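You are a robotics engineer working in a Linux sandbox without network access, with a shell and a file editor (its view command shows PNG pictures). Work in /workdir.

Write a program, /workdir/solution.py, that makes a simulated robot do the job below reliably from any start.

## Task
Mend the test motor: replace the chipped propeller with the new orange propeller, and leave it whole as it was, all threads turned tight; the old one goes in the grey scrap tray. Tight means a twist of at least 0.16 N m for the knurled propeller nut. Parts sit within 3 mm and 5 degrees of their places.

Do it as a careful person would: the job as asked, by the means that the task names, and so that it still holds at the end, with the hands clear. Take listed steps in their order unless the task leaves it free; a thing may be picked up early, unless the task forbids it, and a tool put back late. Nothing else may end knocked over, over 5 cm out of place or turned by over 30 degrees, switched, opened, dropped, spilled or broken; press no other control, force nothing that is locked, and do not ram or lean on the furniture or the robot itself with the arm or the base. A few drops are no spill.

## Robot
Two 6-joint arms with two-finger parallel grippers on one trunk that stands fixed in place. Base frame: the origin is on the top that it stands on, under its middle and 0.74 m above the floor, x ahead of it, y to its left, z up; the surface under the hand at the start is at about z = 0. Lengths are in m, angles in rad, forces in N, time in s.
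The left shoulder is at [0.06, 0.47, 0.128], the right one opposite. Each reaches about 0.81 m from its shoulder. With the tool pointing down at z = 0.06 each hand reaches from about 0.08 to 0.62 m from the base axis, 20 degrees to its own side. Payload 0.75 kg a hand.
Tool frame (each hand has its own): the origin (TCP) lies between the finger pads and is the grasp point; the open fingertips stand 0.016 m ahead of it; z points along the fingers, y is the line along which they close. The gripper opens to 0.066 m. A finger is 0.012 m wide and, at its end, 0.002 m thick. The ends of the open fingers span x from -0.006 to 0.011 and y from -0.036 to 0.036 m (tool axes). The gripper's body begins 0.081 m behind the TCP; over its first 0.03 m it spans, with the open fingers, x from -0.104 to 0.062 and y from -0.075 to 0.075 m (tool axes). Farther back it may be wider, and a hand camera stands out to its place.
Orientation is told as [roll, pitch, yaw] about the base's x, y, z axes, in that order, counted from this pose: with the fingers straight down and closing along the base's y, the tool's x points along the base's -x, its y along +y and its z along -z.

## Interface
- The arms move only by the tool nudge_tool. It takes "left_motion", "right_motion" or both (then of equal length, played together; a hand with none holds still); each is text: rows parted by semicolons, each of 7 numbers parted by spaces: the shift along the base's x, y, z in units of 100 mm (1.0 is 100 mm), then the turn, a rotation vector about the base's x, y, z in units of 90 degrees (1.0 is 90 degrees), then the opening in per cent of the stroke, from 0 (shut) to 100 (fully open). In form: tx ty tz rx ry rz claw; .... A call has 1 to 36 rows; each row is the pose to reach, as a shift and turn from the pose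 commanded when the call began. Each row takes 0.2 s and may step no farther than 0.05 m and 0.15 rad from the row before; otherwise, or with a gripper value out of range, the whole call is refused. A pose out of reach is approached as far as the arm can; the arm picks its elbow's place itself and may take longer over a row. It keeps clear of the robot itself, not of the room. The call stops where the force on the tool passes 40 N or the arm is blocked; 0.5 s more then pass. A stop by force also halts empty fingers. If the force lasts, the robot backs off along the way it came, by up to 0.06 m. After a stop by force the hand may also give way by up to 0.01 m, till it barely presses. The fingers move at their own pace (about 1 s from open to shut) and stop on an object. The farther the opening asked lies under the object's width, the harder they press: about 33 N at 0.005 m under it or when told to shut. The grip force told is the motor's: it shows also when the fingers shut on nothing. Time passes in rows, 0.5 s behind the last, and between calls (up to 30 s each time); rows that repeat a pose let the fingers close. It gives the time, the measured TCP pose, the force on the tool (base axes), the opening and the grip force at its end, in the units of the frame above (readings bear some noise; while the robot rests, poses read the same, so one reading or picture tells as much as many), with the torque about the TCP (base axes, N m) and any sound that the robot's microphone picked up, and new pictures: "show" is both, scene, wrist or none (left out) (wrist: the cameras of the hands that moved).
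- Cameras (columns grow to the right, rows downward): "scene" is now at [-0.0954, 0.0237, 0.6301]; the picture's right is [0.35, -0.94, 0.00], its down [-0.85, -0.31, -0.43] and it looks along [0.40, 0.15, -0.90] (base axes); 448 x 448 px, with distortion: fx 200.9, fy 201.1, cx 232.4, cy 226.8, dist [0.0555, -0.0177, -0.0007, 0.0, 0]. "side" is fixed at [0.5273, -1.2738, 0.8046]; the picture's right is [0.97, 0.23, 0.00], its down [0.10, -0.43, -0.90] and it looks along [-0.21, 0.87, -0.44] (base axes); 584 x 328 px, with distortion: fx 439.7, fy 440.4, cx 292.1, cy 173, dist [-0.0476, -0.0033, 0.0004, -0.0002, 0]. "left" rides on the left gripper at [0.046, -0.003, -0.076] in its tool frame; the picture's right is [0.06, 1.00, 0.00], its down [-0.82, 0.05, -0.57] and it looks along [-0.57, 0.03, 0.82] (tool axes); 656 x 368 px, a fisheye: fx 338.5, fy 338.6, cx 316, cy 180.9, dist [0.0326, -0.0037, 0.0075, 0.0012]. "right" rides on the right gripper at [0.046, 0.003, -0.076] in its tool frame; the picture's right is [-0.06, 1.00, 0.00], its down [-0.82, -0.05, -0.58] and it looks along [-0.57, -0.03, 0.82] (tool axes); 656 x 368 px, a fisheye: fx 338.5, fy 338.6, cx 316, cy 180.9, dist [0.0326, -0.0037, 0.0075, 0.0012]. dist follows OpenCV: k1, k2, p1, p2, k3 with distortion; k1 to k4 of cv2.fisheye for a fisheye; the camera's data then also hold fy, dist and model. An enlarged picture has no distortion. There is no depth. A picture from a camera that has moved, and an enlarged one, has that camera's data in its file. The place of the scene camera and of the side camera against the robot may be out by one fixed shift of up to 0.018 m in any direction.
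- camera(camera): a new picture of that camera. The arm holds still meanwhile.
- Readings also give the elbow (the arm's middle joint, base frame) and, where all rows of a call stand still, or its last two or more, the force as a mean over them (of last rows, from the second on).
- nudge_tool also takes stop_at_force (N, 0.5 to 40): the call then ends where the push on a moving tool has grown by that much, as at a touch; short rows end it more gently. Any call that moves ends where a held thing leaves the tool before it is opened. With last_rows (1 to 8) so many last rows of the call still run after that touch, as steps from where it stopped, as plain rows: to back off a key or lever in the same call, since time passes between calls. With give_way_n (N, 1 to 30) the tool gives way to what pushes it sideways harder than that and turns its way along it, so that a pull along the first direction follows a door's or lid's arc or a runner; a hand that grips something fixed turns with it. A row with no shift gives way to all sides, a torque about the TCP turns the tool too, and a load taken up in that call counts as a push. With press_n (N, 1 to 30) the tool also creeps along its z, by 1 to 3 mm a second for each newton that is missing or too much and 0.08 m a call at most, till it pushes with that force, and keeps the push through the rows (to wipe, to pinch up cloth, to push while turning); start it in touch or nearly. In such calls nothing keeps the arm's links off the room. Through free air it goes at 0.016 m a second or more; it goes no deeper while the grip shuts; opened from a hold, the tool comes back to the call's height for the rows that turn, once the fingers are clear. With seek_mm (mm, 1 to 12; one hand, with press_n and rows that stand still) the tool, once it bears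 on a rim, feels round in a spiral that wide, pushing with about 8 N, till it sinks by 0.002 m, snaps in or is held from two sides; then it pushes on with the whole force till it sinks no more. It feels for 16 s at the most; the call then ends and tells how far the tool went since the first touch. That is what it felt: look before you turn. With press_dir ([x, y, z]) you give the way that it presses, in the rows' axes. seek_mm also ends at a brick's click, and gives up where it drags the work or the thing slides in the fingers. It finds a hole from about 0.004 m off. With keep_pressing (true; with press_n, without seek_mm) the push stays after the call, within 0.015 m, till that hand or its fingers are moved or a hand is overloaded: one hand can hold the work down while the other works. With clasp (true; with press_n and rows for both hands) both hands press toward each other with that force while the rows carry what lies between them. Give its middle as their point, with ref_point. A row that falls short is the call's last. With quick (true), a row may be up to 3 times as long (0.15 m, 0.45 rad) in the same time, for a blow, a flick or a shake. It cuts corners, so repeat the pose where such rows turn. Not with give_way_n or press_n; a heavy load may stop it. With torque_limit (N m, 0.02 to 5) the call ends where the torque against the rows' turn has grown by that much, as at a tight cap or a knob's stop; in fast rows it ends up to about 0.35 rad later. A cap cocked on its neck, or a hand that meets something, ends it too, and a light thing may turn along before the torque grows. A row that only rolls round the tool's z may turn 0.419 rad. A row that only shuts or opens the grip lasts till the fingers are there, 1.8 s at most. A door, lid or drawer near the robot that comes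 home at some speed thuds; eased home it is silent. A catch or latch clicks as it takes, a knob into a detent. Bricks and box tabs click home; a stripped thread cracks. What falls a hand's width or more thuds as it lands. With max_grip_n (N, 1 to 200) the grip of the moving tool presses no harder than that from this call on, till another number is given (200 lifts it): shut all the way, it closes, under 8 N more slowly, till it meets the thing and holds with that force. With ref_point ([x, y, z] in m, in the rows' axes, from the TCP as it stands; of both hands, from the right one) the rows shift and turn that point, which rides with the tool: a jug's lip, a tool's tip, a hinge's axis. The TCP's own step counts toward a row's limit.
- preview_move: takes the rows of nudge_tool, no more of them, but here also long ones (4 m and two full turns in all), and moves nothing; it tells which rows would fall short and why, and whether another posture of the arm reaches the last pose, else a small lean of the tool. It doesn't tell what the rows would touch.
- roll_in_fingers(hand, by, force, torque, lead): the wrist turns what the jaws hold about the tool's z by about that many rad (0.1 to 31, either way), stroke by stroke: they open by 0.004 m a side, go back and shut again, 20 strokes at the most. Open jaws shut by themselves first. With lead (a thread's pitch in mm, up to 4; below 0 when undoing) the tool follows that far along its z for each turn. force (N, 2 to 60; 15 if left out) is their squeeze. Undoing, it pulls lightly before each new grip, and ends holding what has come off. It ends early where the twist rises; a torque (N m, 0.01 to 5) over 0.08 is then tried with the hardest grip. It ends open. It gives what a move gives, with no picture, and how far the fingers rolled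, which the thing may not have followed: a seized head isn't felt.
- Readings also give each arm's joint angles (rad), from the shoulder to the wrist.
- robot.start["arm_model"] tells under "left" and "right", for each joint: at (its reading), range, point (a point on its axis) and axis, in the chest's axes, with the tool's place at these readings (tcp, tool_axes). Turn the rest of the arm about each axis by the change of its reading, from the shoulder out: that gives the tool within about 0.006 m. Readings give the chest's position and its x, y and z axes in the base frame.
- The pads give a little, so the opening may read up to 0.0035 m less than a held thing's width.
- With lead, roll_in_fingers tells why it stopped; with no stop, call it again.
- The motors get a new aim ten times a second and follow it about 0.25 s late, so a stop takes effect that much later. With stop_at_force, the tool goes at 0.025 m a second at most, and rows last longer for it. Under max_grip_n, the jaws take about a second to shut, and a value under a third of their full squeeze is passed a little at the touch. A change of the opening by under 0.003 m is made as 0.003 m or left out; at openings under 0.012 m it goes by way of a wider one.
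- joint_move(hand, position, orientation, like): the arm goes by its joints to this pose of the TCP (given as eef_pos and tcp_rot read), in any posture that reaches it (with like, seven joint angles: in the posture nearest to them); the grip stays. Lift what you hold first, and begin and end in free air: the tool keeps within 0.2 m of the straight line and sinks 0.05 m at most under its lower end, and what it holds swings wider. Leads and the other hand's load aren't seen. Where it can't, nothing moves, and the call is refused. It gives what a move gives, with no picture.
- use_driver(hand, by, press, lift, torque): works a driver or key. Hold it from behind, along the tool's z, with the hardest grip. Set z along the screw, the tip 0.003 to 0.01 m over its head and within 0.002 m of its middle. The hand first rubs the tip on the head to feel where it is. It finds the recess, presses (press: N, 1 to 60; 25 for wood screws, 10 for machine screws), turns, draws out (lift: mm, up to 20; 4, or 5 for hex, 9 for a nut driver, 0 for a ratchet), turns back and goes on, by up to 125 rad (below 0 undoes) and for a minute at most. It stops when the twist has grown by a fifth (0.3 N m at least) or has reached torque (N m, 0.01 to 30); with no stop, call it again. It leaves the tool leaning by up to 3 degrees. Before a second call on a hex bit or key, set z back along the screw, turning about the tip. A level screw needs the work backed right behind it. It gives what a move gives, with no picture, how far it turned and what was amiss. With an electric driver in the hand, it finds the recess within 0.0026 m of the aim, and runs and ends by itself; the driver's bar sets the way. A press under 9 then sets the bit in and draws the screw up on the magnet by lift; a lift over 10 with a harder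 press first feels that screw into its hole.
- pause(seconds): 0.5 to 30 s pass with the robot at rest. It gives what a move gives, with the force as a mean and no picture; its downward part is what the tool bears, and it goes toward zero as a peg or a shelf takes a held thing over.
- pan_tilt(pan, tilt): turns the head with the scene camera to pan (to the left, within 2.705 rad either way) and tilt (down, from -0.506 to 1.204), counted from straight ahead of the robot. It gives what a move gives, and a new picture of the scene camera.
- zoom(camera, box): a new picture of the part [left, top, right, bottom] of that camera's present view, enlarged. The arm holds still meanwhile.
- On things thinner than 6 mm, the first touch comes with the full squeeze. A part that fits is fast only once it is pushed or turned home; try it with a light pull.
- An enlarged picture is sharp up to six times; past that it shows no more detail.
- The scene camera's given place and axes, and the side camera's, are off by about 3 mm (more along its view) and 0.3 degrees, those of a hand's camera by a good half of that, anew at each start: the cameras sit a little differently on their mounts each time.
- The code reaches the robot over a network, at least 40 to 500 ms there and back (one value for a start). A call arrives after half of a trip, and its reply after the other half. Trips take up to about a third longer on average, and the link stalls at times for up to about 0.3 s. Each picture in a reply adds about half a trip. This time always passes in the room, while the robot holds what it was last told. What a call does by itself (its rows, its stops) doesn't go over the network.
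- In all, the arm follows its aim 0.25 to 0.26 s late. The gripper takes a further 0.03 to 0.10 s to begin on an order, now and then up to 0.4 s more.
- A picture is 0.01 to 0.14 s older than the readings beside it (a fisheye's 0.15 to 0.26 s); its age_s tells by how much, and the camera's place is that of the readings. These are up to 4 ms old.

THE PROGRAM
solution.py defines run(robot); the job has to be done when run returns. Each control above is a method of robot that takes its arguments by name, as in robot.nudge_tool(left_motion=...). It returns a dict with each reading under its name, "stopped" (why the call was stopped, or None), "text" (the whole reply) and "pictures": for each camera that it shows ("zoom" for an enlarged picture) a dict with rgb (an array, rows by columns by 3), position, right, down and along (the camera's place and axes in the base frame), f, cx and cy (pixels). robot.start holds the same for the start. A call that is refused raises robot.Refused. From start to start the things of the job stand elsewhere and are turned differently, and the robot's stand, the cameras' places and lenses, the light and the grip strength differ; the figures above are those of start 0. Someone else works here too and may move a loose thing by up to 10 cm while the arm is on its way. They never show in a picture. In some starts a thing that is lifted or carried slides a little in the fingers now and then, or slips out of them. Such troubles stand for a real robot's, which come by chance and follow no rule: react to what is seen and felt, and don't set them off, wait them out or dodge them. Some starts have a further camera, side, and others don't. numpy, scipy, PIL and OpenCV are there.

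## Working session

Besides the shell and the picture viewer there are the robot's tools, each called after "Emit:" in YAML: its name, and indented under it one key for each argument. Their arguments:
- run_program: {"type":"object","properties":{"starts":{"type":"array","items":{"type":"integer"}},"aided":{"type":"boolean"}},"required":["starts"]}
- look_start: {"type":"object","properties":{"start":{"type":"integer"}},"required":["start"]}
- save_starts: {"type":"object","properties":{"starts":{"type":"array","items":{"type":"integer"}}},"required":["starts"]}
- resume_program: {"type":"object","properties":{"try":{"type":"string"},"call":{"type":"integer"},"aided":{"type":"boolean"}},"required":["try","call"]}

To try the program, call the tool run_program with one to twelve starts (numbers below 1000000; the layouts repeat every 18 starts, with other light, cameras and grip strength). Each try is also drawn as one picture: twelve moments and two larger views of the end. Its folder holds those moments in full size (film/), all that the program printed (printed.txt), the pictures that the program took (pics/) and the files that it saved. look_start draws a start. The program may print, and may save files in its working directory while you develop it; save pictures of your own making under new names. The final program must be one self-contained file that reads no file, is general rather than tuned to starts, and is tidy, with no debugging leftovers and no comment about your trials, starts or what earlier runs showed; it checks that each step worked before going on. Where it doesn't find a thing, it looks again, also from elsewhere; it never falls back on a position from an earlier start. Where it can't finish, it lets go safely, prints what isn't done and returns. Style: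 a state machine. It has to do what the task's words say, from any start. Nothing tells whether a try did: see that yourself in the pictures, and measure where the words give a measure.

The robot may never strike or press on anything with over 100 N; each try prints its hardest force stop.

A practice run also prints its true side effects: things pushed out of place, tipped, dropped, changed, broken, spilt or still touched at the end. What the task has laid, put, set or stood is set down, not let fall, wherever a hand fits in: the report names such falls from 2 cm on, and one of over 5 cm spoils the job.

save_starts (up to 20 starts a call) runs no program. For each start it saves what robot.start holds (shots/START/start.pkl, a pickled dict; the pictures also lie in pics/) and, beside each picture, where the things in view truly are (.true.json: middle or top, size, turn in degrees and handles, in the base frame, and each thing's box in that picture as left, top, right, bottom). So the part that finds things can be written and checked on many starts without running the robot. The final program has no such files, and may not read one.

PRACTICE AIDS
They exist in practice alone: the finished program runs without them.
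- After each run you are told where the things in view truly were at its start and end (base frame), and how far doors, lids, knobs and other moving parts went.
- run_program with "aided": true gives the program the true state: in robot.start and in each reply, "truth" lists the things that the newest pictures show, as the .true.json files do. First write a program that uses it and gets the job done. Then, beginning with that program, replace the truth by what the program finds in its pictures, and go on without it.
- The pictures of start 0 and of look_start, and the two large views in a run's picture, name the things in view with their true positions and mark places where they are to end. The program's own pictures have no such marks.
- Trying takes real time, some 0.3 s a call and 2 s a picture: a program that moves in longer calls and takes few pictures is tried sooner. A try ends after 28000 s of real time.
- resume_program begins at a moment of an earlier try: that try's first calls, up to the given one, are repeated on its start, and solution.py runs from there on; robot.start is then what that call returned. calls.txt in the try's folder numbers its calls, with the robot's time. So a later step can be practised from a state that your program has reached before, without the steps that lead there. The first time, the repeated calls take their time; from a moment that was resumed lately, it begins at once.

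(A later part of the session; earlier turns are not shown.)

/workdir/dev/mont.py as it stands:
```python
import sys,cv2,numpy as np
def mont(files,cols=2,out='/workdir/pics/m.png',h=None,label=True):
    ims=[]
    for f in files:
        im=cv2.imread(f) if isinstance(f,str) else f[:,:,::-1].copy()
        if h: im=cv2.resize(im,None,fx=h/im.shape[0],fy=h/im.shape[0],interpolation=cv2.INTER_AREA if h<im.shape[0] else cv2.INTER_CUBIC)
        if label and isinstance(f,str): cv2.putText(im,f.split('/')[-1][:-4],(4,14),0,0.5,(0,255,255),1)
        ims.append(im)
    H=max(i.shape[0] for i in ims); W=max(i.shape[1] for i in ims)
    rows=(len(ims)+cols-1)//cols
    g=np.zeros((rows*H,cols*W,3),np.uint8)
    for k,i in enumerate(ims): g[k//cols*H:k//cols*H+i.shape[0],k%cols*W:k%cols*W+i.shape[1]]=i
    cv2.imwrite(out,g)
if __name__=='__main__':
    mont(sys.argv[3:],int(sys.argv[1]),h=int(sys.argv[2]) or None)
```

```bash
cd /workdir/dev; sed -n 1,420p sol/p7_job.py
```

```text
# ---------------------------------------------------------------- the job

REST = np.array([0.26, 0.42, 0.30])
OTHER_REST = np.array([0.28, -0.42, 0.28])
PINCH = np.array([0.003, 0.0, 0.0174])   # the fingertips' middle, in the tool's axes
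TRAVEL_HEIGHT, HOVER_HEIGHT = 0.185, 0.15
STROKE_END = 2.85
TURNING_HEIGHT = 0.115                   # of the TCP while it turns the nut, the fingertips clear of the blades
TURNING_STRETCH = 0.594                  # a longer reach for it, so that the hand leans less
NUT_RUN = 0.008                          # how far the nut rises till it is off the thread
THREAD_PITCH = 0.00125
TIGHT, TIGHT_AIM = 0.17, 0.19            # N m
BLADES_TRUE = math.radians(3)
FULL_GRIP = 200
LEANS = (0.0, -0.2, 0.2, -0.4, 0.4, -0.6, 0.6)
TIP_BACK, TIP_FORTH = -0.66, 0.87        # how far the hand can pitch with its fingertips on the table
WALL_BEYOND_MAT = 0.215                  # the room's side wall stands no nearer to the mat's left edge
PATIENCE = 10                            # how often one step is begun at the most

ORANGE = 0.005, (0, 0), (0.85, 9)        # the radius at which a tint is read, its least and its most
BRASS = 0.007, (0.55, 0), (9, 0.62)
STEEL = 0.007, (0.72, 0.62), (9, 9)
MOTOR_BOXES = ((PLATE_HALF, PLATE_HALF, 0, PLATE_TOP), (0.035, 0.035, 0, 0.08), (0.015, 0.075, 0, 0.065),
               (0.116, 0.013, 0.076, 0.09), (0.014, 0.014, 0, SHAFT_TIP))


@cache
def hand_points(width):
    """Points on the fingers, open for a part that wide, on its way out, and on the gripper's body; in tool axes."""
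    backs, sides = np.arange(0, 0.1, 0.01), (-1, 0, 1)
    fingers = [[i * (0.005 + 0.2 * back), j * (width / 2 + 0.011 + k * min(0.002 + 0.5 * back, 0.042)), -back]
               for back in backs for i in sides for j in (-1, 1) for k in (0, 0.5, 1)]
    way_out = [[i * width / 2, 0, -back] for back in backs[4:] for i in sides]
    body = [[x, y, z] for x in np.linspace(-0.104, 0.07, 9) for y in np.linspace(-0.075, 0.075, 8)
            for z in (-0.08, -0.11)]
    wrist = [[0.045 * i, 0.045 * j, -HAND_LENGTH - 0.02] for i in sides for j in sides]
    return PINCH + np.array(fingers + way_out), np.array(body + wrist)


def standing_off(place, axes):
    """The tool's place from which its fingers point at a place on the table."""
    return place + axes[:, 2] * (HOVER_HEIGHT - place[2]) / axes[2, 2]


def pinching(underside, axes):
    """The tool's place at which the fingertips hold a part, their corners just clear of what it lies on."""
    return underside + max(0.0027, 0.001 + 0.006 * abs(axes[2, 0])) * UP - axes @ PINCH


@dataclass(eq=False)
class Part:
    name: str
    height: float
    width: float
    seat: float              # height of its underside on the motor
    rings: tuple             # radii of the edges on its top
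    tint: tuple
    squeeze: float           # the grip's force while it is carried
    place: np.ndarray = None  # the middle of its underside, while it lies about
    yaw: float = 0.0
    balked: tuple = ()       # yaws from which it could not be seen or reached
    upside_down: bool = False

    @property
    def has_blades(self):
        return "propeller" in self.name

    @property
    def box(self):
        return 0.116 if self.has_blades else self.width / 2, self.width / 2, 0, self.height

    def find(self, view, guess, span, slack=0.0, cell=0.00025):
        """The middle of its top near a guess, and how well it fits."""
        if not self.rings:
            return find_spinner(view, guess, span, slack)
        return find_ring(view, self.rings, guess, span, slack, cell)

    def recognise(self, view, guess, span, slack=0.0, cell=0.00025):
        """The same, but a thing of another colour fits less well."""
        top, score = self.find(view, guess, span, slack, cell)
        if self.tint:
            radius, least, most = self.tint
            tint = tint_round(view, top, radius)
            score *= 1 if np.all((least < tint) & (tint < most)) else 0.65
        return top, score


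class State(Enum):
    SURVEY = auto()
    UNSCREW = auto()
    TAKE_OFF = auto()
    SET_ASIDE = auto()
    SCRAP = auto()
    PICK_UP = auto()
    TURN_OVER = auto()
    PUT_ON = auto()
    SCREW_ON = auto()
    SNAP_ON = auto()
    SEARCH = auto()
    INSPECT = auto()
    DONE = auto()


class Job:
    """The state machine.  Each state's method notes what it achieved; the next state follows from that."""

    def __init__(self, robot):
        self.robot, self.arm = robot, Arm(robot, "left")
        self.eyes = Eyes(robot, self.arm)
        self.old = Part("chipped propeller", 0.012, 0.025, 0.077, (0.0074, 0.0111), ORANGE, 20)
        self.new = Part("new propeller", 0.012, 0.025, 0.077, (0.0074, 0.0111), ORANGE, 20)
        self.washer = Part("washer", 0.008, 0.023, 0.089, (0.0043, 0.0105), STEEL, 20)
        self.nut = Part("nut", 0.014, 0.026, 0.097, (0.0043, 0.012), BRASS, FULL_GRIP)
        self.spinner = Part("spinner", 0.048, 0.039, 0.091, (), (), 15)
        self.on_motor = [self.old, self.washer, self.nut, self.spinner]
        self.wanted = [self.new, self.washer, self.nut, self.spinner]
        self.nut_state, self.nut_rise, self.turns_undone = "tight", 0.0, 0.0
        self.stand = self.blade_yaw = self.stance = self.plan = self.tray = None
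        self.held = self.hold = self.hold_pitch = self.hold_skew = self.lost = None
        self.surveyed = self.scrapped = self.snapped = self.inspected = False
        self.awkward = self.crooked = False
        self.visits = Counter()

    # ---- the machine

    def next_step(self):
        stripping = self.old in self.on_motor or self.crooked or any(part.upside_down for part in self.on_motor)
        if not self.surveyed:
            return State.SURVEY, None
        if self.lost:
            return State.SEARCH, self.lost
        if self.held is self.old:
            return State.SCRAP, self.old
        if self.held and self.held.upside_down:
            return State.TURN_OVER, self.held
        if self.held:
            return (State.SET_ASIDE if stripping or self.awkward else State.PUT_ON), self.held
        if stripping:
            top = self.on_motor[-1]
            return (State.UNSCREW if top is self.nut and self.nut_state != "free" else State.TAKE_OFF), top
        if not self.scrapped:
            return State.PICK_UP, self.old
        if self.nut in self.on_motor and self.nut_state != "tight":
            return State.SCREW_ON, self.nut
        if self.on_motor != self.wanted:
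            return State.PICK_UP, self.wanted[len(self.on_motor)]
        if not self.snapped:
            return State.SNAP_ON, self.spinner
        return (State.DONE if self.inspected else State.INSPECT), None

    def work(self):
        while True:
            state, part = self.next_step()
            if state is State.DONE:
                print("The motor is mended.")
                return
            self.visits[state, part] += 1
            if self.visits[state, part] > PATIENCE:
                return self.give_up()
            try:
                getattr(self, state.name.lower())(part)
            except (Trouble, self.robot.Refused, np.linalg.LinAlgError) as trouble:
                print(f"{state.name}{f' ({part.name})' if part else ''}: {trouble}")
                self.recover()

    def recover(self):
        """Get clear after a trouble, and note whether what was held is still there."""
        arm = self.arm
        for _ in range(2):
            try:
                arm.come_to_rest()
                if self.held and not self.holds(self.held):
                    self.lost, self.held = self.held, None
                    self.lost.place = at(arm.place + arm.axes @ self.hold, 0)
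                if not self.held and arm.opening == 0:
                    if arm.width < 0.003:
                        self.rise()
                    arm.grip(max(arm.width + 0.012, 0.04))
                self.rise()
                return
            except Trouble as trouble:
                print(f"While getting clear: {trouble}")

    def give_up(self):
        try:
            if self.held:
                self.set_aside(self.held)
            self.rest()
        except Trouble as trouble:
            print(f"While getting clear: {trouble}")
        undone = [f"the {part.name} is not on the motor" for part in self.wanted if part not in self.on_motor]
        undone += ["the chipped propeller is not in the tray"] * (not self.scrapped)
        undone += ["the propeller is not straight"] * self.crooked
        undone += ["the nut is not tight"] * (self.nut_state != "tight")
        undone += ["the spinner has not snapped home"] * (not self.snapped)
        print("Not done: " + "; ".join(undone or ["the last check failed"]) + ".")

    # ---- getting about

    def rise(self, height=TRAVEL_HEIGHT):
        arm = self.arm
        if arm.place[2] < height - 0.01:
            place = at(arm.place, height)
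            arm.go(place, arm.reaching(place, yaw_of(arm.axes), pitch_of(arm.axes)), pace=0.015)

    def travel(self, place, yaw, pitch=0.0, about=None):
        """Up, across and down to a pose."""
        arm = self.arm
        self.rise()
        over = at(place, max(place[2], TRAVEL_HEIGHT))
        arm.go(over, arm.reaching(over, yaw, pitch, about))
        if place[2] < TRAVEL_HEIGHT:
            arm.go(place, arm.reaching(place, yaw, pitch, about))

    def hover(self, part, yaw, pitch, short=0.0):
        """Stand off from a part that lies about, the fingers pointing at it or somewhat short of it."""
        self.travel(standing_off(part.place, tool_axes(yaw, pitch)) - short * heading(yaw), yaw, pitch)

    def back_away(self):
        """Draw the hand back along its fingers, and up."""
        arm = self.arm
        place = arm.place - 0.1 * arm.axes[:, 2]
        if arm.can_take(place, arm.axes):
            arm.go(place, arm.axes, pace=0.015)
        self.rise()

    def rest(self):
        self.travel(REST + at(self.arm.place_error, 0), 0.0)

    def mat_in_view(self, place, yaw):
        """The share of free mat in what the hand's camera would show from over a place."""
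        ahead, aside = np.meshgrid(np.linspace(-0.02, 0.2, 12), np.linspace(-0.14, 0.14, 15))
        points = at(place, 0) + ahead[..., None] * heading(yaw) + aside[..., None] * heading(yaw + math.pi / 2)
        cells = (points[..., 1::-1] - [self.plan.y[0, 0], self.plan.x[0, 0]]) / self.plan.cell
        return float(np.mean(sample(self.plan.room, cells) > 0))

    def lying_about(self, but):
        return [part for part in (self.old, *self.wanted) if part.place is not None and part is not but]

    def obstacles(self, part):
        """The place, yaw and size of boxes round all that is in the way to a part."""
        middle, along = at(self.tray[0], 0), self.tray[1]
        rims = [(middle + TRAY_HALVES[k % 2] * heading(along + k * math.pi / 2), along + k * math.pi / 2,
                 (0.002, TRAY_HALVES[1 - k % 2], 0, TRAY_RIM)) for k in range(4)]
        motor = [(self.stand, self.blade_yaw, box) for box in MOTOR_BOXES[self.on_plate(part.place):]]
        return rims + motor + [(other.place, other.yaw, other.box) for other in self.lying_about(part)]

    def hindrance(self, part, axes):
        """How much the way to a part is hindered: for the arm, for its camera's sight, and by the leaning leaflet."""
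        place, off, obstacles = pinching(part.place, axes), standing_off(part.place, axes), self.obstacles(part)
        fingers, body = (np.vstack([place + (points - back * UP) @ axes.T for back in (0, 0.025, 0.05, 0.08, 0.17)])
                         for points in hand_points(part.width))
        hand = np.vstack([fingers, body])
        left = max(hand[:, 1].max(), *(self.arm.elbow_side(at(each, TRAVEL_HEIGHT), axes) for each in (place, off)))
        wall = self.eyes.mat[1, 1] + WALL_BEYOND_MAT
        gap = min(wall - left, body[:, 2].min(), *(box_gap(hand, *box) for box in obstacles))
        if gap < -0.005:
            return math.inf
        ray = np.linspace(part.place, off + axes @ self.eyes.mount, 25)[4:14]
        sight = min(box_gap(ray, *box) for box in obstacles)
        leaflet = np.min(self.eyes.mat[1, 0] - 0.035 + 0.6 * hand[:, 2] - hand[:, 0])
        return float(np.maximum([0.006 - gap, 0.02 - gap, 0.012 - sight, 0.015 - leaflet], 0) @ [150, 20, 60, 40])

    def reaches(self, place, axes):
        """Whether the hand can stand off from a place on the table, and go down to it, with these axes."""
        arm = self.arm
        return arm.can_take(pinching(place, axes), axes) and arm.stretch(standing_off(place, axes), axes) > FOLDED

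    def approach(self, part, skew, pitch, leans=(0.0,)):
        """The yaw and pitch at a part on the table: within reach, the hand clear of everything, the mat in view."""
        ways = []
        for yaw in part.yaw + skew + np.arange(0, 2 * math.pi, math.pi if part.has_blades else 0.2):
            appeal = self.mat_in_view(part.place, yaw) - sum(2 * math.cos(yaw - balked) ** 2 for balked in part.balked)
            for lean in leans:
                cost = self.hindrance(part, tool_axes(yaw, pitch + lean)) + 0.5 * (lean != 0) + abs(lean)
                ways.append((cost - appeal, yaw, pitch + lean))
        for cost, yaw, pitch in sorted(ways):
            if cost < math.inf and self.reaches(part.place, tool_axes(yaw, pitch)):
                return yaw, pitch
        raise Trouble("the hand cannot get at that place")

    def choose_stance(self):
        """The yaw and pitch at which parts go on and off the motor: across the blades, within reach, the mat in view."""
        arm, high, stances = self.arm, at(self.stand, 0.15), []
        for skew in np.arange(-0.45, 0.46, 0.05):
            for yaw in (self.blade_yaw + skew, self.blade_yaw + skew + math.pi):
                pitches = [p for p in np.arange(0, -0.5, -0.01) if arm.stretch(high, tool_axes(yaw, p)) < STRETCH]
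                if pitches and abs(arm.roll_for(high, yaw)) < STROKE_END:
                    stances.append((self.mat_in_view(high, yaw) + 3 * pitches[0] - 0.5 * abs(skew), yaw, pitches[0]))
        if not stances:
            raise Trouble("the motor is out of reach")
        self.stance = max(stances)[1:]

    def free_spot(self, part):
        """A place on the mat, and a yaw, at which a part can be set down and picked up again."""
        plan, room = self.plan, self.plan.room
        for other in self.lying_about(part):
            for along in np.linspace(-0.11, 0.11, 9) if other.has_blades else [0]:
                room = np.minimum(room, plan.distance(other.place + along * heading(other.yaw)) - 0.02)
        from_stand, from_shoulder = plan.distance(self.stand), plan.distance(self.arm.shoulder + self.arm.place_error)
        shortfalls = (0.055 - room, 0.16 - from_stand, 0.28 - from_shoulder, from_shoulder - 0.5,
                      plan.x - self.eyes.mat[1, 0] + 0.07)
        merit = -sum(np.maximum(each, 0) for each in shortfalls) - 0.03 * from_stand + 0.03 * np.minimum(room, 0.08)
        reach = np.linspace(0, 0.11 * part.has_blades, 12)
        spots = [(*plan.best(merit - mean_over(room < 0.02, plan.cell, blade_points(yaw, reach))), yaw)
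                 for yaw in np.arange(0, math.pi, 0.4)]
        return max(spots, key=lambda spot: spot[1])[::2]

    def tipping_spot(self, part):
        """A place on the mat, and a yaw, at which the hand has room to tip a part over."""
        def turns(yaw):
            return tool_axes(yaw, TIP_FORTH), tool_axes(yaw + math.pi, TIP_BACK), tool_axes(yaw)

        plan, ways = self.plan, []
        free = (plan.room > 0.02) & (plan.distance(self.arm.shoulder) > 0.22)
        for x, y, room in np.dstack([plan.x, plan.y, plan.room])[::9, ::9][free[::9, ::9]]:
            part.place = at([x, y], 0)
            for yaw in np.arange(0, 2 * math.pi, math.pi / 8):
                cost = 0.0
                for axes in turns(yaw):
                    cost += 2 * self.hindrance(part, axes) if cost < math.inf else 0
                ways.append((cost - self.mat_in_view(part.place, yaw) - 20 * min(room, 0.05), x, y, yaw))
        for cost, *place, yaw in sorted(ways):
            if cost < math.inf and all(self.reaches(at(place, 0), axes) for axes in turns(yaw)):
                return at(place, 0), yaw
        raise Trouble("there is no room to turn it over")

    # ---- seeing the work

    def see_shaft(self, span=0.008):
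        """Bring the shaft's place up to date, from its tip or from the spinner; gives the picture."""
        if self.spinner in self.on_motor:
            view = self.eyes.look()
            top, score = self.spinner.find(view, self.top_on_motor(self.spinner), span)
            found = score > 0.55
        else:
            view = self.eyes.close_up(at(self.stand, SHAFT_TIP - 0.004))
            top, score = find_ring(view, [TIP_RADIUS], at(self.stand, SHAFT_TIP), span, cell=0.00015)
            found = score > (0.6 if apart(top, self.stand) < 0.0025 else 0.78)
        if not found:
            self.surveyed = False
            raise Trouble("the motor does not show where it was")
        self.stand = at(top, 0)
        return view

    def see_blades(self, view):
        """Note whether the new propeller lies as the stand has it."""
        place, yaw, share = find_plate(view, self.stand, 0.002, self.blade_yaw)
        if share > 0.3 and apart(place, self.stand) < 0.003:
            self.blade_yaw = yaw
        blades, orange = blade_direction(view, at(self.stand, BLADE_HEIGHT))
        self.crooked = bool(orange > 0.3 and abs(nearest(blades - self.blade_yaw, 0, math.pi)) > BLADES_TRUE)
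        if self.crooked:
            raise Trouble("the propeller is not straight")

    def on_plate(self, place):
        return box_gap(at(place, 0.001)[None], self.stand, self.blade_yaw, MOTOR_BOXES[0]) < 0

    def in_tray(self, place):
        return self.tray is not None and box_gap(at(place, 0)[None], *self.tray, (*TRAY_HALVES, -1, 1)) < 0

    def on_floor(self, place):
        """A place brought down onto the table, the stand's plate or the tray's floor."""
        return at(place, PLATE_TOP if self.on_plate(place) else TRAY_FLOOR * self.in_tray(place))

    def sight(self, part):
        """Hover over a part that lies about and note how it lies; gives the way to it, if it shows."""
        skew = nearest(self.stance[0] - self.blade_yaw, 0, math.pi) * part.has_blades
        self.open_for(part)
        yaw, pitch = self.approach(part, skew, self.stance[1], LEANS)
        self.hover(part, yaw, pitch, 0.015)
        view = self.eyes.look()
        top, score = part.find(view, part.place + part.height * UP, 0.025, cell=0.0004)
        if score < 0.72:
            part.balked += (yaw,) * (self.lost is part)
            return None
        top = view.along_ray(top, self.on_floor(top)[2] + part.height)
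        part.place = top - part.height * UP
        if part.has_blades:
            part.yaw = blade_direction(view, top - part.height / 2 * UP)[0]
        way = self.approach(part, skew, self.stance[1], LEANS)
        if abs(nearest(way[0] - yaw)) > 0.25 or way[1] != pitch:
            self.hover(part, *way)
        return way

    def mount(self, part):
        """Look whether a part lies on the shaft, on top of the others; if so, note it."""
        if part is self.nut:
            self.nut_state, self.nut_rise = "free", NUT_RUN
        self.open_for(part)
        self.over_motor(0.165, *self.stance)
        view = self.eyes.look()
        close = self.eyes.close_up(self.top_on_motor(part))
        fit, *fit_without = (each.recognise(close if each.rings else view, self.top_on_motor(each), 0.006, 0.002)[1]
                             for each in [part] + self.on_motor[-1:])
        if fit < max(fit_without, default=0.6):
            return False
        self.on_motor.append(part)
        part.place = self.lost = None
        if self.new in self.on_motor:
            self.see_blades(view)
        return True

    def holds(self, part):
        return -0.004 < self.arm.width - part.width < 0.002

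    def check_hold(self):
        """Note how the held part sits in the fingers; gives whether it sits well."""
        arm, part, view = self.arm, self.held, self.eyes.look()
        if not self.holds(part):
            raise Trouble("it is no longer in the fingers")
        guess = arm.place + arm.axes @ self.hold
        close = self.eyes.close_up(guess) if part.rings else view
        top, score = part.find(close, guess, 0.008, 0.004)
        if score < 0.45:
            return False
        if part.has_blades:
            self.hold_skew = nearest(yaw_of(arm.axes) - blade_direction(view, top - 0.006 * UP)[0], 0, math.pi)
        self.hold = arm.axes.T @ (top - arm.place)
        return not part.rings or abs(ring_tilt(close, part.rings, top, -arm.axes[:, 1])[1]) < 0.075
```

```bash
cd /workdir/dev; sed -n 420,850p sol/p7_job.py
```

```text
        return not part.rings or abs(ring_tilt(close, part.rings, top, -arm.axes[:, 1])[1]) < 0.075

    def tool_for(self, underside, axes):
        """Where the tool is when the middle of the held part's underside is at a place."""
        return underside + UP * self.held.height - axes @ self.hold

    def top_on_motor(self, part):
        return at(self.stand, part.seat + part.height + self.nut_rise * (part is self.nut))

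    # ---- handling

    def open_for(self, part):
        if self.arm.width < part.width + 0.018:
            self.arm.grip(part.width + 0.022)

    def grasp(self, part, top, axes, yaw):
        """Come down round a part from just over it and close the fingers."""
        arm = self.arm
        place = pinching(top - UP * part.height, axes)
        arm.settle(at(place, arm.place[2]), axes, within=0.0012, height=0.004)
        if not arm.slide(place + 0.002 * UP, axes, step=0.008):
            part.balked += (yaw_of(axes),)
            raise Trouble("the fingers met something")
        arm.settle(place, axes, within=0.0008)
        arm.grip(0, part.squeeze)
        if not self.holds(part):
            raise Trouble(f"the fingers closed to {arm.width * 1000:.0f} mm")
        self.held, self.hold, self.hold_pitch = part, arm.axes.T @ (top - arm.place) * [1, 0, 1], pitch_of(arm.axes)
        self.hold_skew, part.place, part.balked = nearest(yaw_of(arm.axes) - yaw, 0, math.pi), None, ()
        self.awkward, arm.least_width = abs(self.hold_pitch - self.stance[1]) > 0.1, part.width - 0.004

    def release(self, spread=0.016):
        if not self.holds(self.held):
            raise Trouble("it is no longer in the fingers")
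        part, self.held = self.held, None
        self.arm.grip(part.width + spread)

    def lift(self, part, yaw, pitch):
        """Take up a part over which the hand hovers, after a close look at it."""
        axes, top = tool_axes(yaw, pitch), part.place + part.height * UP
        self.arm.go(top + UP * 0.014 - axes @ PINCH, axes, pace=0.015)
        view = self.eyes.look()
        close = self.eyes.close_up(top) if part.rings else view
        top, score = part.find(close, top, 0.008, 0.0 if self.eyes.fixed else 0.004)
        if score < 0.65:
            self.lost = part
            self.back_away()
            raise Trouble("it is not where it was")
        if part in (self.nut, self.washer) and self.visits[State.TURN_OVER, part] < 4:
            part.upside_down = countersink(close, top, part.rings[0]) > 9
        self.grasp(part, top, axes, part.yaw)
        self.back_away()

    def lay_down(self, part):
        """Set the held part down at the place meant for it; if that fails, the place counts as taken."""
        arm, spot = self.arm, part.place
        try:
            yaw, pitch = self.approach(part, self.hold_skew * part.has_blades, self.hold_pitch)
            axes = tool_axes(yaw, pitch)
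            self.travel(self.tool_for(at(spot, 0.075), axes), yaw, pitch)
            self.eyes.look()
            arm.go(self.tool_for(at(spot, 0.025), axes), axes, pace=0.015)
            self.check_hold()
            arm.slide(self.tool_for(at(spot, 0.006), axes), axes, step=0.008)
            arm.slide(self.tool_for(at(spot, 0.0005), axes), axes)
            if arm.place[2] > self.tool_for(at(spot, 0.0065), axes)[2]:
                raise Trouble("something is in the way")
        except Trouble:
            self.plan.room = np.minimum(self.plan.room, self.plan.distance(spot) + 0.015)
            raise
        part.place = at(arm.place + arm.axes @ self.hold, 0)
        self.release()
        self.rise()

    def swing(self, tips, yaw, pitch):
        """Bring the fingertips to a place and pitch the hand about them."""
        start = pitch_of(self.arm.axes)
        for between in np.linspace(start, pitch, 1 + round(abs(pitch - start) / 0.12)):
            axes = tool_axes(yaw, between)
            self.arm.go(tips - axes @ PINCH, axes, pace=0.015)

    def tip_down(self, spot, yaw, height):
        """With the hand pitched forth, lower what it holds till it touches the mat, and ease the fingers off it."""
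        axes = tool_axes(yaw, TIP_FORTH)
        self.swing(at(spot, height + 0.012), yaw, TIP_FORTH)
        self.arm.slide(at(spot, height - 0.007) - axes @ PINCH, axes, step=0.002)
        self.release(0.012)

    def over_motor(self, height, yaw, pitch, aside=np.zeros(3)):
        """Hover with the fingertips, or what they hold, over the shaft."""
        arm = self.arm
        place = at(self.stand, height) + aside - tool_axes(yaw, pitch) @ (self.hold if self.held else PINCH) * [1, 1, 0]
        if apart(arm.place, place) > 0.02 or abs(arm.joints[ROLL] - arm.roll_for(place, yaw)) > 0.5:
            self.travel(at(place, max(height, TRAVEL_HEIGHT)), yaw, pitch)
        arm.settle(place, arm.reaching(place, yaw, pitch, limit=STRETCH + 0.008), within=0.003, height=0.005)

    # ---- the states

    def survey(self, _):
        """Clear the view, then find the stand and the mat."""
        arm, eyes = self.arm, self.eyes
        self.park_other_arm()
        if not self.held:
            arm.grip(FULL_GAP)
        self.rest()
        tries = (self.visits[State.SURVEY, None] - 1) % 4
        eyes.turn_head(0.33 + 0.15 * math.sin(2 * tries), 1.0 - 0.05 * tries)
        view = eyes.overview()
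        stand, yaw, _ = find_plate(view, BENCH, 0.26)
        eyes.find_mat(view, stand)
        eyes.register_head(view)
        stand, yaw, share = find_plate(view, stand, 0.04)
        blades, orange = blade_direction(view, at(stand, BLADE_HEIGHT)) if self.stance is None else (self.blade_yaw, 1)
        if share < 0.3 or orange < 0.4:
            raise Trouble("the motor does not show")
        self.stand, self.blade_yaw = at(stand, 0), nearest(yaw, blades, math.pi / 2)
        self.plan = eyes.find_mat(view, self.stand)
        arm.place_error = at(eyes.head_shift, 0)
        self.choose_stance()
        self.travel(at(self.stand, 0.23 if self.held else 0.2) - 0.03 * heading(self.stance[0]) * (not self.held), *self.stance)
        place, yaw, share = find_plate(eyes.look(), self.stand, 0.08)
        if not eyes.fixed or share < 0.3:
            raise Trouble("the hand's camera does not show the stand on its mat")
        eyes.correct_head(view, at(place - self.stand, 0), np.eye(3))
        self.stand, self.blade_yaw = at(place, 0), nearest(yaw, self.blade_yaw, math.pi / 2)
        self.plan = eyes.find_mat(view, self.stand)
        self.choose_stance()
        if self.tray is None:
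            self.see_propeller(self.new, view)
            self.see_tray(view, at([0.28, 0.0], TRAY_RIM), 0.3)
        self.surveyed = True

    def park_other_arm(self):
        other = Arm(self.robot, "right")
        other.come_to_rest()
        if other.place[1] > OTHER_REST[1] + 0.07:
            shift = OTHER_REST - other.place
            if other.send([(shift * k / 16, np.zeros(3), 100) for k in range(1, 17)]):
                raise Trouble("the right arm could not get out of the way")

    def see_tray(self, view, guess, span):
        place, yaw, share = find_rectangle(view, guess, span, TRAY_HALVES, np.arange(0, math.pi, 0.04), 0.002)
        if share < 0.4:
            raise Trouble("the tray does not show")
        self.tray = place, yaw

    def see_propeller(self, part, view):
        for guess in propeller_candidates(view, at(BENCH, part.height / 2), 0.32):
            top, score = find_ring(view, part.rings, at(guess, part.height), 0.02, cell=0.0007)
            if score > 0.6:
                part.place, part.yaw = at(top, 0), blade_direction(view, at(top, part.height / 2))[0]
                return
        raise Trouble(f"the {part.name} does not show")

    def take_off(self, part):
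        arm, axes = self.arm, tool_axes(*self.stance)
        self.open_for(part)
        self.over_motor(0.165 if part is self.spinner else 0.15, *self.stance)
        view = self.eyes.look()
        self.see_shaft()
        top = self.top_on_motor(part)
        self.grasp(part, top, axes, blade_direction(view, at(top, BLADE_HEIGHT))[0])
        self.on_motor.remove(part)
        self.crooked, self.snapped, arm.heard = self.crooked and not part.has_blades, False, ""
        axes = tool_axes(self.stance[0], self.hold_pitch)
        if not arm.slide(self.tool_for(at(self.stand, SHAFT_TIP + 0.006), axes), axes, step=0.006):
            arm.slide(self.tool_for(top - UP * part.height, axes), axes)
            self.release()
            self.on_motor.append(part)
            if part is self.nut:
                self.nut_state = "loose"
            raise Trouble("it does not come off")

    def set_aside(self, part):
        part.place, part.yaw = self.free_spot(part)
        self.lay_down(part)

    def pick_up(self, part):
        way = self.sight(part)
        if way is None:
            self.lost = part
            raise Trouble("it is not where it was")
        self.lift(part, *way)

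    def turn_over(self, part):
        """Tip a ring onto its rim, take it anew from above, and tip it on to its other face."""
        spot, yaw = self.tipping_spot(part)
        part.place, radius = spot, part.width / 2
        self.lay_down(part)
        self.hover(part, yaw + math.pi, TIP_BACK)
        self.eyes.look()
        self.lift(part, yaw + math.pi, TIP_BACK)
        self.travel(at(spot, 0.06), yaw, TIP_FORTH)
        self.tip_down(spot, yaw, radius)
        part.place = spot
        self.swing(at(spot, radius + 0.004), yaw, 0.0)
        self.eyes.look()
        self.grasp(part, at(spot, radius - 0.007 + part.height), tool_axes(yaw), yaw)
        self.tip_down(spot, yaw, radius)
        part.place, part.upside_down = spot, False
        self.back_away()

    def put_on(self, part):
        arm, (yaw, pitch) = self.arm, self.stance
        aside = heading(nearest(yaw + math.pi / 2, bearing(arm.shoulder - self.stand), math.pi))
        self.over_motor(TRAVEL_HEIGHT, yaw, self.hold_pitch, 0.015 * heading(yaw) + 0.045 * aside)
        self.check_hold()
        self.see_shaft()
        if not any(self.thread(part, attempt) for attempt in range(3)):
            self.awkward = True
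            raise Trouble("it does not go onto the shaft")
        self.release()
        part.place, self.lost = self.stand, part
        if not self.mount(part):
            raise Trouble("it does not show on the shaft")

    def thread(self, part, attempt):
        """Lower the held part over the shaft to its seat; gives whether it got there, else draws it off again."""
        arm, yaw = self.arm, self.stance[0]
        seat = part.seat + (NUT_RUN if part is self.nut else 0.001 if part is self.spinner else 0)
        self.over_motor(self.tool_for(UP * (SHAFT_TIP + 0.01), arm.axes)[2], yaw, self.hold_pitch)
        if not self.check_hold():
            return False
        if part.has_blades:
            yaw = nearest(self.blade_yaw + self.hold_skew, yaw, math.pi)
        axes = tool_axes(yaw, self.hold_pitch)
        aim = self.stand + 0.0006 * math.sqrt(attempt) * heading(2.4 * attempt + self.visits[State.PUT_ON, part])
        arm.settle(self.tool_for(at(aim, SHAFT_TIP + 0.004), axes), axes, within=0.0004, height=0.002)
        if arm.slide(self.tool_for(at(aim, SHAFT_TIP - 0.005), axes), axes, step=0.0025):
            arm.slide(self.tool_for(at(aim, seat), axes), axes, step=0.004)
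        if arm.place[2] < self.tool_for(at(aim, seat + 0.004), axes)[2]:
            return True
        arm.slide(self.tool_for(at(aim, SHAFT_TIP + 0.008), axes), axes, step=0.006)
        return False

    def snap_on(self, spinner):
        """Press the spinner home with the fingertips on its dome."""
        arm, axes = self.arm, tool_axes(*self.stance)
        if "snap" not in arm.heard:
            self.over_motor(0.165, *self.stance)
            self.see_shaft()
            arm.grip(0.016, FULL_GRIP)
            place = self.top_on_motor(spinner) - 0.002 * UP - axes @ PINCH
            arm.settle(at(place, arm.place[2]), axes, within=0.0008, height=0.004)
            arm.slide(place - 0.003 * UP, axes)
            arm.press(34, until="snap")
            self.open_for(spinner)
            self.rise()
        self.snapped = "snap" in arm.heard
        if not self.snapped:
            raise Trouble("it does not snap home")

    def straddle_nut(self, roll):
        """Set the open fingers round the nut, their turning axis on its middle, and note how high it stands."""
        arm, nut = self.arm, self.nut
        yaw = roll + bearing(self.stand - arm.place_error - arm.shoulder)
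        if arm.place[2] > 0.135 or abs(arm.joints[ROLL] - roll) > 0.3:
            self.open_for(nut)
            self.over_motor(0.15, yaw, 0.0)
            self.eyes.look()
            self.see_shaft()
            place = at(self.stand, TURNING_HEIGHT + 0.002)
            if not arm.slide(place, arm.reaching(place, yaw, limit=TURNING_STRETCH), step=0.008):
                raise Trouble("the fingers met something")
        self.eyes.look()
        heights = nut.seat + nut.height + np.arange(-0.001, NUT_RUN + 0.002, 0.0005)
        height, score = ring_on_shaft(self.see_shaft(0.003), nut.rings, self.stand, heights)
        if score > 0.5:
            self.nut_rise = float(np.clip(height - nut.seat - nut.height, 0, NUT_RUN))
        place = at(self.stand, TURNING_HEIGHT)
        arm.settle(place, arm.reaching(place, yaw, limit=TURNING_STRETCH), within=0.0008, height=0.0015, tries=14)

    def grip_nut(self, force):
        self.arm.grip(0, force)
        if not self.holds(self.nut) or apart(self.arm.place, self.stand) > 0.003:
            raise Trouble("the fingers missed the nut")
        self.nut_state = "loose"

    def let_go_of_nut(self):
        if not self.holds(self.nut):
            raise Trouble("the fingers have slipped off the nut")
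        self.arm.grip(self.nut.width + 0.01)

    def stroke(self, start, force, **options):
        """Turn the nut through the wrist's range and swing the open fingers back; gives whether it was stopped."""
        arm = self.arm
        self.grip_nut(force)
        stopped = arm.roll(-start, **options)
        rise = (arm.joints[ROLL] - start) / (2 * math.pi) * THREAD_PITCH
        self.nut_rise = float(np.clip(self.nut_rise + rise, 0, NUT_RUN))
        self.let_go_of_nut()
        arm.roll(start)
        return stopped

    def unscrew(self, nut):
        for _ in range(14):
            self.straddle_nut(-STROKE_END)
            risen = self.nut_rise > NUT_RUN - 0.0015
            if self.stroke(-STROKE_END, FULL_GRIP if self.nut_rise < 0.0015 else 15):
                raise Trouble("the turn was stopped")
            self.turns_undone += STROKE_END / math.pi
            if risen and self.turns_undone > NUT_RUN / THREAD_PITCH + 0.5:
                self.nut_state = "free"
                return
        raise Trouble("the nut does not rise")

    def screw_on(self, nut):
        self.turns_undone = 0.0
        for _ in range(14):
            self.straddle_nut(STROKE_END)
            if self.nut_state == "free" and self.nut_rise < 0.002:
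                nut.upside_down = True
                raise Trouble("it has not caught the thread")
            stopped = self.stroke(STROKE_END, 15, pace=0.2 if self.nut_rise < 0.0025 else 0.41, torque_limit=0.09)
            if stopped and self.nut_rise < 0.002 and self.tighten():
                self.nut_state = "tight"
                self.over_motor(0.165, *self.stance)
                return self.see_blades(self.eyes.look())
        raise Trouble("the nut does not come tight")

    def tighten(self):
        """Turn the seated nut in small steps till it takes the twist; gives whether it did."""
        arm, idle, twists = self.arm, [], []
        self.straddle_nut(STROKE_END)
        for _ in range(4):
            arm.roll(arm.aim[ROLL] - 0.05)
            idle.append(arm.twist)
        self.grip_nut(FULL_GRIP)
        for _ in range(24):
            arm.roll(arm.aim[ROLL] - 0.05)
            twists.append(arm.twist - np.mean(idle[1:]))
            if len(twists) > 1 and min(twists[-2:]) > TIGHT_AIM:
                break
        self.let_go_of_nut()
        return np.mean(sorted(twists)[-2:]) > TIGHT

    def scrap(self, part):
        arm, eyes = self.arm, self.eyes
        self.rise()
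        before = eyes.overview(self.tray[0], 0.26)
        self.see_tray(before, self.tray[0], 0.12)
        middle, along = self.tray
        yaw = nearest(along, 0, math.pi) + self.hold_skew
        spot = middle + 0.004 * heading(nearest(along + math.pi / 2, bearing(middle - arm.shoulder), math.pi))
        self.travel(at(spot, 0.1), yaw, self.hold_pitch, along)
        self.check_hold()
        yaw = nearest(along, 0, math.pi) + self.hold_skew
        axes = arm.reaching(at(spot, 0.065), yaw, self.hold_pitch, along)
        arm.settle(self.tool_for(at(spot, 0.04), axes), axes, within=0.003, height=0.005)
        eyes.look()
        near_end = middle + 0.11 * heading(nearest(along, bearing(before.place - middle), math.pi))
        if likeness(before, eyes.overview(middle, 0.26), near_end, 0.045) < 0.5:
            raise Trouble("the tray has moved")
        lean = np.linalg.norm(turn_of(axes @ tool_axes(yaw, self.hold_pitch).T))
        arm.slide(self.tool_for(at(spot, TRAY_FLOOR + 0.001 + 0.012 * lean), axes), axes, step=0.006)
        self.release(0.008)
        part.place, part.yaw, self.lost = self.on_floor(spot), along, part
        arm.go(arm.place - 0.04 * axes[:, 2], axes, pace=0.01)
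        top, score = part.find(eyes.look(), part.place + part.height * UP, 0.022, cell=0.0004)
        self.rise()
        if score < 0.6 or not self.in_tray(top):
            raise Trouble("it does not show in the tray")
        part.place, self.lost, self.scrapped = self.on_floor(top), None, True

    def lookouts(self, near, start):
        """Pictures of a place and its surroundings, then of what the motor hides; each with its middle."""
        for middle in [near] + [near + 0.22 * heading(turn) for turn in start + np.arange(6) * math.pi / 3]:
            self.rest()
            yield self.eyes.overview(middle, 0.15), middle
        for middle in (near, self.stand)[:1 + (apart(near, self.stand) > 0.08)]:
            for yaw in start + np.arange(3) * 2 * math.pi / 3:
                place = at(np.clip(middle[:2], [0.3, -1], self.eyes.mat[1] + [-0.05, 0.02]), 0.22) - 0.04 * heading(yaw)
                if abs(self.arm.roll_for(place, yaw)) < STROKE_END:
                    self.travel(place, yaw)
                    yield self.eyes.look(), middle

    def likely_places(self, part, view, middle):
        """Where a picture seems to show a part, the likeliest first."""
        found = []
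        for step in np.mgrid[-3:4, -3:4].reshape(2, -1).T:
            guess = self.on_floor(middle + at(0.04 * step, 0)) + part.height * UP
            if view.shows(view.project(guess)):
                top, score = part.recognise(view, guess, 0.03, cell=0.0006)
                if score > 0.55 and all(apart(top, other.place) > 0.02 for other in self.lying_about(part)):
                    found.append((score, *self.on_floor(top)))
        return [np.array(entry[1:]) for entry in sorted(found, reverse=True)]

    def search(self, part):
        near, tried, visit = part.place, [], self.visits[State.SEARCH, part]
        if (apart(near, self.stand) < 0.06 or visit > 1) and self.mount(part):
            return
        for view, middle in self.lookouts(near, 0.7 * visit):
            for place in self.likely_places(part, view, middle)[:4]:
                if all(apart(place, other) > 0.015 for other in tried) and apart(place, self.stand) > 0.03:
                    tried.append(place)
                    if self.confirm(part, place):
                        self.lost, self.scrapped = None, self.in_tray(part.place) if part is self.old else self.scrapped
                        return
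        part.place = near
        raise Trouble("it cannot be found")

    def confirm(self, part, place):
        part.place = place
        try:
            return self.sight(part) is not None
        except Trouble as trouble:
            print(f"While looking for the {part.name}: {trouble}")
            return False

    def inspect(self, _):
        self.over_motor(0.17, *self.stance)
        self.see_blades(self.see_shaft())
        self.rest()
        old = self.old
        top, score = old.find(self.eyes.overview(old.place, 0.14), old.place + old.height * UP, 0.03, cell=0.0006)
        if (score < 0.55 or not self.in_tray(top)) and self.visits[State.INSPECT, None] == 1:
            self.lost = old
            raise Trouble("the chipped propeller does not show in the tray")
        self.inspected = True


def run(robot):
    Job(robot).work()
```

```bash
cd /workdir/dev; cat t_h.py; cat sol.py; cat dbg.py; ls
```

```text
exec(open('/workdir/dev/sol.py').read())
src=open('/workdir/dev/dbg.py').read(); exec(src[src.index('def unpack'):])
for d in sorted(glob.glob('/workdir/runs/05[45]_start*')):
    ls=[l.split() for l in open(d+'/log.txt') if l.startswith('== ') and ' PICK_UP new' in l]
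    if not ls: continue
    j=Job.__new__(Job); j.__dict__=unpack(pickle.load(open(f'{d}/state{ls[0][1]}.pkl','rb')),None); a=j.arm
    wall=j.eyes.mat[1,1]+WALL_BEYOND_MAT
    g=[wall-a.elbow_side(at(p,0.185),tool_axes(0)) for p in (j.new.place,j.washer.place,j.nut.place,j.spinner.place,j.stand,REST+a.place_error)]
    path=min(wall-a.elbow_side(p,tool_axes(0)) for p in np.linspace(REST+a.place_error,at(j.tray[0],0.185),20))
    skew = nearest(j.stance[0] - j.blade_yaw, 0, math.pi)
    y,q=j.approach(j.new,skew,j.stance[1],LEANS)
    print(d[-3:],np.round(g,3),round(path,3),round(q-j.stance[1],2))
for d,spot,yaw in (('055_start158',[.298,.314,0],22),('055_start163',[.271,.287,0],22)):
    j=Job.__new__(Job); j.__dict__=unpack(pickle.load(open(f'/workdir/runs/{d}/state8.pkl','rb')),None); a=j.arm
    ax=tool_axes(math.radians(yaw+180),TIP_BACK); q=standing_off(np.array(spot),ax); wall=j.eyes.mat[1,1]+WALL_BEYOND_MAT
    w0,w1=at(spot,0.385),at(q,0.185)-0.2*ax[:,2]
    print([round(wall-a.elbow_side(w-0.2*UP,tool_axes(0)),3) for w in np.linspace(w0,w1,6)])
import glob,sys,json,pickle
for _f in sorted(glob.glob('/workdir/dev/sol/p*.py')): exec(open(_f).read())
from mont import mont
np.set_printoptions(precision=4, suppress=True, linewidth=200)
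import zlib,os
def load(f):
    d=json.load(open(f[:-4]+'.json')); d['rgb']=cv2.imread(f)[:,:,::-1].copy(); v=View(d); v.t=None
    p=os.path.dirname(f)+'/../poses.txt'
    if os.path.exists(p):
        c=str(zlib.crc32(v.rgb.tobytes()))
        for l in open(p):
            w=l.split()
            if w[0]==c: x=np.array(w[1:],float); v.t,v.place,v.axes=x[0],x[1:4],x[4:].reshape(3,3)
    return v


# ================= development wrapper
import pickle, traceback, os
np.set_printoptions(precision=1, suppress=True, linewidth=200)
RESUME = None
TINT = [0, 0]
FAULT = None
def log(*a):
    with open('log.txt', 'a') as f: print(*a, file=f)
_print = print
def print(*a, file=None):
    if file: return _print(*a, file=file)
    _print(*a); log('!!', *a)
class Proxy:
    def __init__(s, robot):
        s._r = robot; s.start = robot.start; s.Refused = robot.Refused; s.t = robot.start.get('time_s', 0); s.truth = {}; s.n = 0
    def __getattr__(s, k):
        f = getattr(s._r, k)
        def g(**kw):
            r = f(**kw); s.t = r.get('time_s', s.t); s.n += 1
            for o in r.get('truth') or []: s.truth[o['name']] = dict(o, t=s.t)
            for l in r.get('text', '').split('\n'):
                if 'sound' in l.lower() or 'heard' in l.lower(): log('      SOUND', s.t, l, {k: v for k, v in r.items() if 'hear' in k or 'sound' in k})
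            if any('out of reach' in x for x in r): log('      SHORT', s.t, k, [v for x, v in r.items() if 'out of reach' in x])
            if r.get('stopped'): log('      STOP', s.t, k, r['stopped'])
            return r
        return g
def mm(x): return np.round(np.asarray(x, float) * 1000, 1)
def wrap(owner, name, after):
    f = owner[name] if isinstance(owner, dict) else getattr(owner, name)
    def g(*a, **k):
        r = f(*a, **k)
        try: after(r, *a, **k)
        except Exception: traceback.print_exc()
        return r
    if isinstance(owner, dict): owner[name] = g
    else: setattr(owner, name, g)
def run(robot):
    P = Proxy(robot); G = globals(); G = Job.work.__globals__
    def say(*a): log('   ', *a)
    wrap(Eyes, 'look', lambda r, e: say('look', P.t, e.fixed, mm(e.arm.place_error), np.degrees(turn_of(e.arm.axes_error)), 'tcp', mm(e.arm.place)))
    wrap(G, 'blade_direction', lambda r, *a: say('blades', round(math.degrees(r[0]), 1), round(r[1], 2)))
    wrap(G, 'find_rectangle', lambda r, v, g, sp, h, *a: h is TRAY_HALVES and say('trayshare', round(r[2], 2)))
    wrap(G, 'tint_round', lambda r, *a: TINT.__setitem__(slice(None), r))
    wrap(G, 'countersink', lambda r, *a: say('sink', round(r, 1)))
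    def swung(r, j, tips, *a):
        P.camera(camera='scene'); o = P.truth.get('thick washer' if j.washer.upside_down else 'knurled propeller nut'); say('swing', P.t, 'tips', mm(j.arm.place + j.arm.axes @ PINCH), 'aim', mm(tips), 'pitch', round(math.degrees(pitch_of(j.arm.axes))), 'F', j.arm.force, 'NU', o and (o['t'], mm(o['centre']), o['tilt']))
    wrap(Job, 'swing', swung); wrap(Job, 'tip_down', swung); wrap(Job, 'tipping_spot', lambda r, *a: say('tipspot', mm(r[0]), round(math.degrees(r[1]))))
    wrap(G, 'likeness', lambda r, *a: say('likeness', round(r, 2)))
    _rest = Arm.come_to_rest
    def come_to_rest(a):
        p, st = a.read_place, a.still; _rest(a)
        if not st and np.abs(a.read_place - p).max() > 0.0004: say('creep', mm(a.read_place - p))
    Arm.come_to_rest = come_to_rest
    import zlib
    def pose(v):
        with open('poses.txt', 'a') as f: f.write(f'{zlib.crc32(np.ascontiguousarray(v.rgb).tobytes())} {P.t} ' + ' '.join(f'{x:.6f}' for x in np.r_[v.place, v.axes.ravel()]) + '\n')
    for nm in ('look', 'close_up', 'overview'): wrap(Eyes, nm, lambda r, *a, **k: pose(r))
    wrap(G, 'ring_tilt', lambda r, v, rad, m, *a: say('tilt', mm(r[0] - m), round(math.degrees(r[1]), 1)))
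    wrap(G, 'ring_on_shaft', lambda r, *a: say('onshaft', mm(r[0]), round(r[1], 2)))
    wrap(G, 'find_ring', lambda r, v, rad, g, *a, **k: len(rad) == 1 and say('tip', mm(r[0][:2]), 'd', mm(r[0] - g)[:2], round(r[1], 2)))
    wrap(Arm, 'press', lambda r, a, *b, **k: say('press', P.t, r, 'tcp', mm(a.place), 'F', a.force, mm(a.width)))
    wrap(G, 'find_plate', lambda r, *a: say('plate', mm(r[0][:2]), round(math.degrees(r[1]), 1), round(r[2], 2)))
    wrap(Part, 'find', lambda r, p, v, g, *a, **k: (k.get('cell') != 0.0006 and a[-1] != 0.0006) and say('find', p.name, mm(r[0]), 'd', mm(r[0] - g), round(r[1], 2)))
    wrap(Part, 'recognise', lambda r, p, v, g, *a, **k: (k.get('cell') != 0.0006 or r[1] > 0.5) and say('recog', p.name, round(r[1], 2), 'tint %.2f %.2f' % tuple(TINT)))
    wrap(Job, 'approach', lambda r, j, p, *a, **k: say('approach', mm(p.place), np.degrees(r)))
    wrap(Job, 'likely_places', lambda r, *a: say('likely', [mm(x) for x in r]))
    wrap(Job, 'see_tray', lambda r, j, *a: say('tray', mm(j.tray[0]), round(math.degrees(j.tray[1]), 1)))
    wrap(Job, 'check_hold', lambda r, j: say('hold', r, mm(j.hold), round(math.degrees(j.hold_skew), 1)))
    wrap(Job, 'choose_stance', lambda r, j: say('stance', np.degrees(j.stance), 'mount', mm(j.eyes.mount - j.eyes.told_mount), round(j.eyes.mount_fit, 2), 'mat', mm(j.eyes.mat).ravel()))
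    wrap(Arm, 'slide', lambda r, a, p, *b, **k: say('slide', P.t, r, mm(p - a.place), 'z', mm(a.place[2]), 'F', a.force))
    wrap(Arm, 'settle', lambda r, a, p, *b, **k: say('settle', P.t, mm(p - a.place)))
    wrap(Arm, 'grip', lambda r, a, g, *b: say('grip', P.t, mm(g), mm(a.width), 'tcp', mm(a.place), 'F', a.force))
    wrap(Arm, 'roll', lambda r, a, to, **k: say('roll', P.t, round(to, 2), round(a.joints[ROLL], 3), 'T', a.twist, 'tcp', mm(a.place), 'F', a.force, mm(a.width)))
    if RESUME:
        job = pickle.load(open(RESUME, 'rb')) if False else None
        job = Job.__new__(Job); job.__dict__ = unpack(pickle.load(open(RESUME, 'rb')), P)
    else:
        job = Job(P)
    step = job.next_step; count = [0]
    if FAULT: exec(FAULT, dict(G, job=job, P=P, say=say))
    def next_step():
        st, part = step(); count[0] += 1
        names = ('stand', 'nut', 'washer', 'spinner', 'propeller')
        log(f'== {count[0]} t={P.t} {st.name} {part.name if part else ""}', ' '.join(f"[{n.split()[0][:5]}{n.split()[-1][:3]} {mm(o['centre'])} {o['yaw']:.0f} {o['tilt']:.0f}]" for n, o in P.truth.items() if any(k in n for k in names) and 'centre' in o))
        pickle.dump(pack(job), open(f'state{count[0]}.pkl', 'wb'))
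        return st, part
    job.next_step = next_step
    try: job.work()
    except SystemExit: pass
def pack(job):
    parts = [k for k, v in job.__dict__.items() if isinstance(v, Part) and k not in ('held', 'lost')]
    def p(v):
        if isinstance(v, Part): return ('PART', [k for k in parts if getattr(job, k) is v][0])
        if isinstance(v, (Arm, Eyes, View, Plan)): return ('OBJ', type(v).__name__, {k: p(x) for k, x in v.__dict__.items() if k not in ('robot', 'arm', 'tone')})
        if isinstance(v, list): return [p(x) for x in v]
        return v
    return {k: p(v) for k, v in job.__dict__.items() if k not in ('robot', 'visits') and k not in parts and not callable(v)}, {k: getattr(job, k).__dict__ for k in parts}
def unpack(data, robot):
    d, ps = data; parts = {}
    for k, v in ps.items(): parts[k] = Part.__new__(Part); parts[k].__dict__ = v
    def u(v):
        if isinstance(v, tuple) and len(v) and isinstance(v[0], str) and v[0] == 'PART': return parts[v[1]]
        if isinstance(v, tuple) and len(v) and isinstance(v[0], str) and v[0] == 'OBJ':
            c = dict(Arm=Arm, Eyes=Eyes, View=View, Plan=Plan)[v[1]]; o = c.__new__(c); o.__dict__ = {k: u(x) for k, x in v[2].items()}
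            if c is View: o.tone = 50 * np.log(o.rgb.astype(np.float32) + 12)
            return o
        if isinstance(v, list): return [u(x) for x in v]
        return v
    d = {k: u(v) for k, v in d.items()}; d.update(parts, robot=robot, visits=Counter())
    d['arm'].__dict__.setdefault('least_width', -1.0); d.pop('nut_upside_down', False)
    d['arm'].robot = d['eyes'].robot = robot; d['eyes'].arm = d['arm']
    return d
005_start0.npy
005_start4.npy
018_start0.views.pkl
a10.py
a11.py
a2.py
a3.py
a4.py
a5.py
a6.py
a7.py
a8.py
a9.py
b1.py
b2.py
b3.py
b4.py
b5.py
b6.py
b7.py
b8.py
base.py
build.sh
cam.py
dbg.py
e1.py
e10.py
e11.py
e12.py
e13.py
e14.py
e15.py
e16.py
e17.py
e2.py
e3.py
e4.py
e5.py
e6.py
e7.py
e8.py
e9.py
ed.py
edges.py
f_drop.py
f_flip.py
f_joint.py
f_stop.py
grid.py
hand.py
hand2.py
mont.py
off.py
ring.py
rings.pkl
show.py
sink.pkl
sinks.sh
sol
sol.py
sol_bak1
sol_bak2
sol_bak3
st.sh
t1.py
t2.py
t3.py
t4.py
t5.py
t6.py
t_a.py
t_blade.py
t_blade2.py
t_col.py
t_cs.py
t_h.py
t_like.py
t_mc.py
t_reg.py
t_ring.py
t_shaft.py
t_sink.py
t_tip.py
t_tip2.py
t_tip3.py
t_tip4.py
t_wa.py
t_wall.py
```

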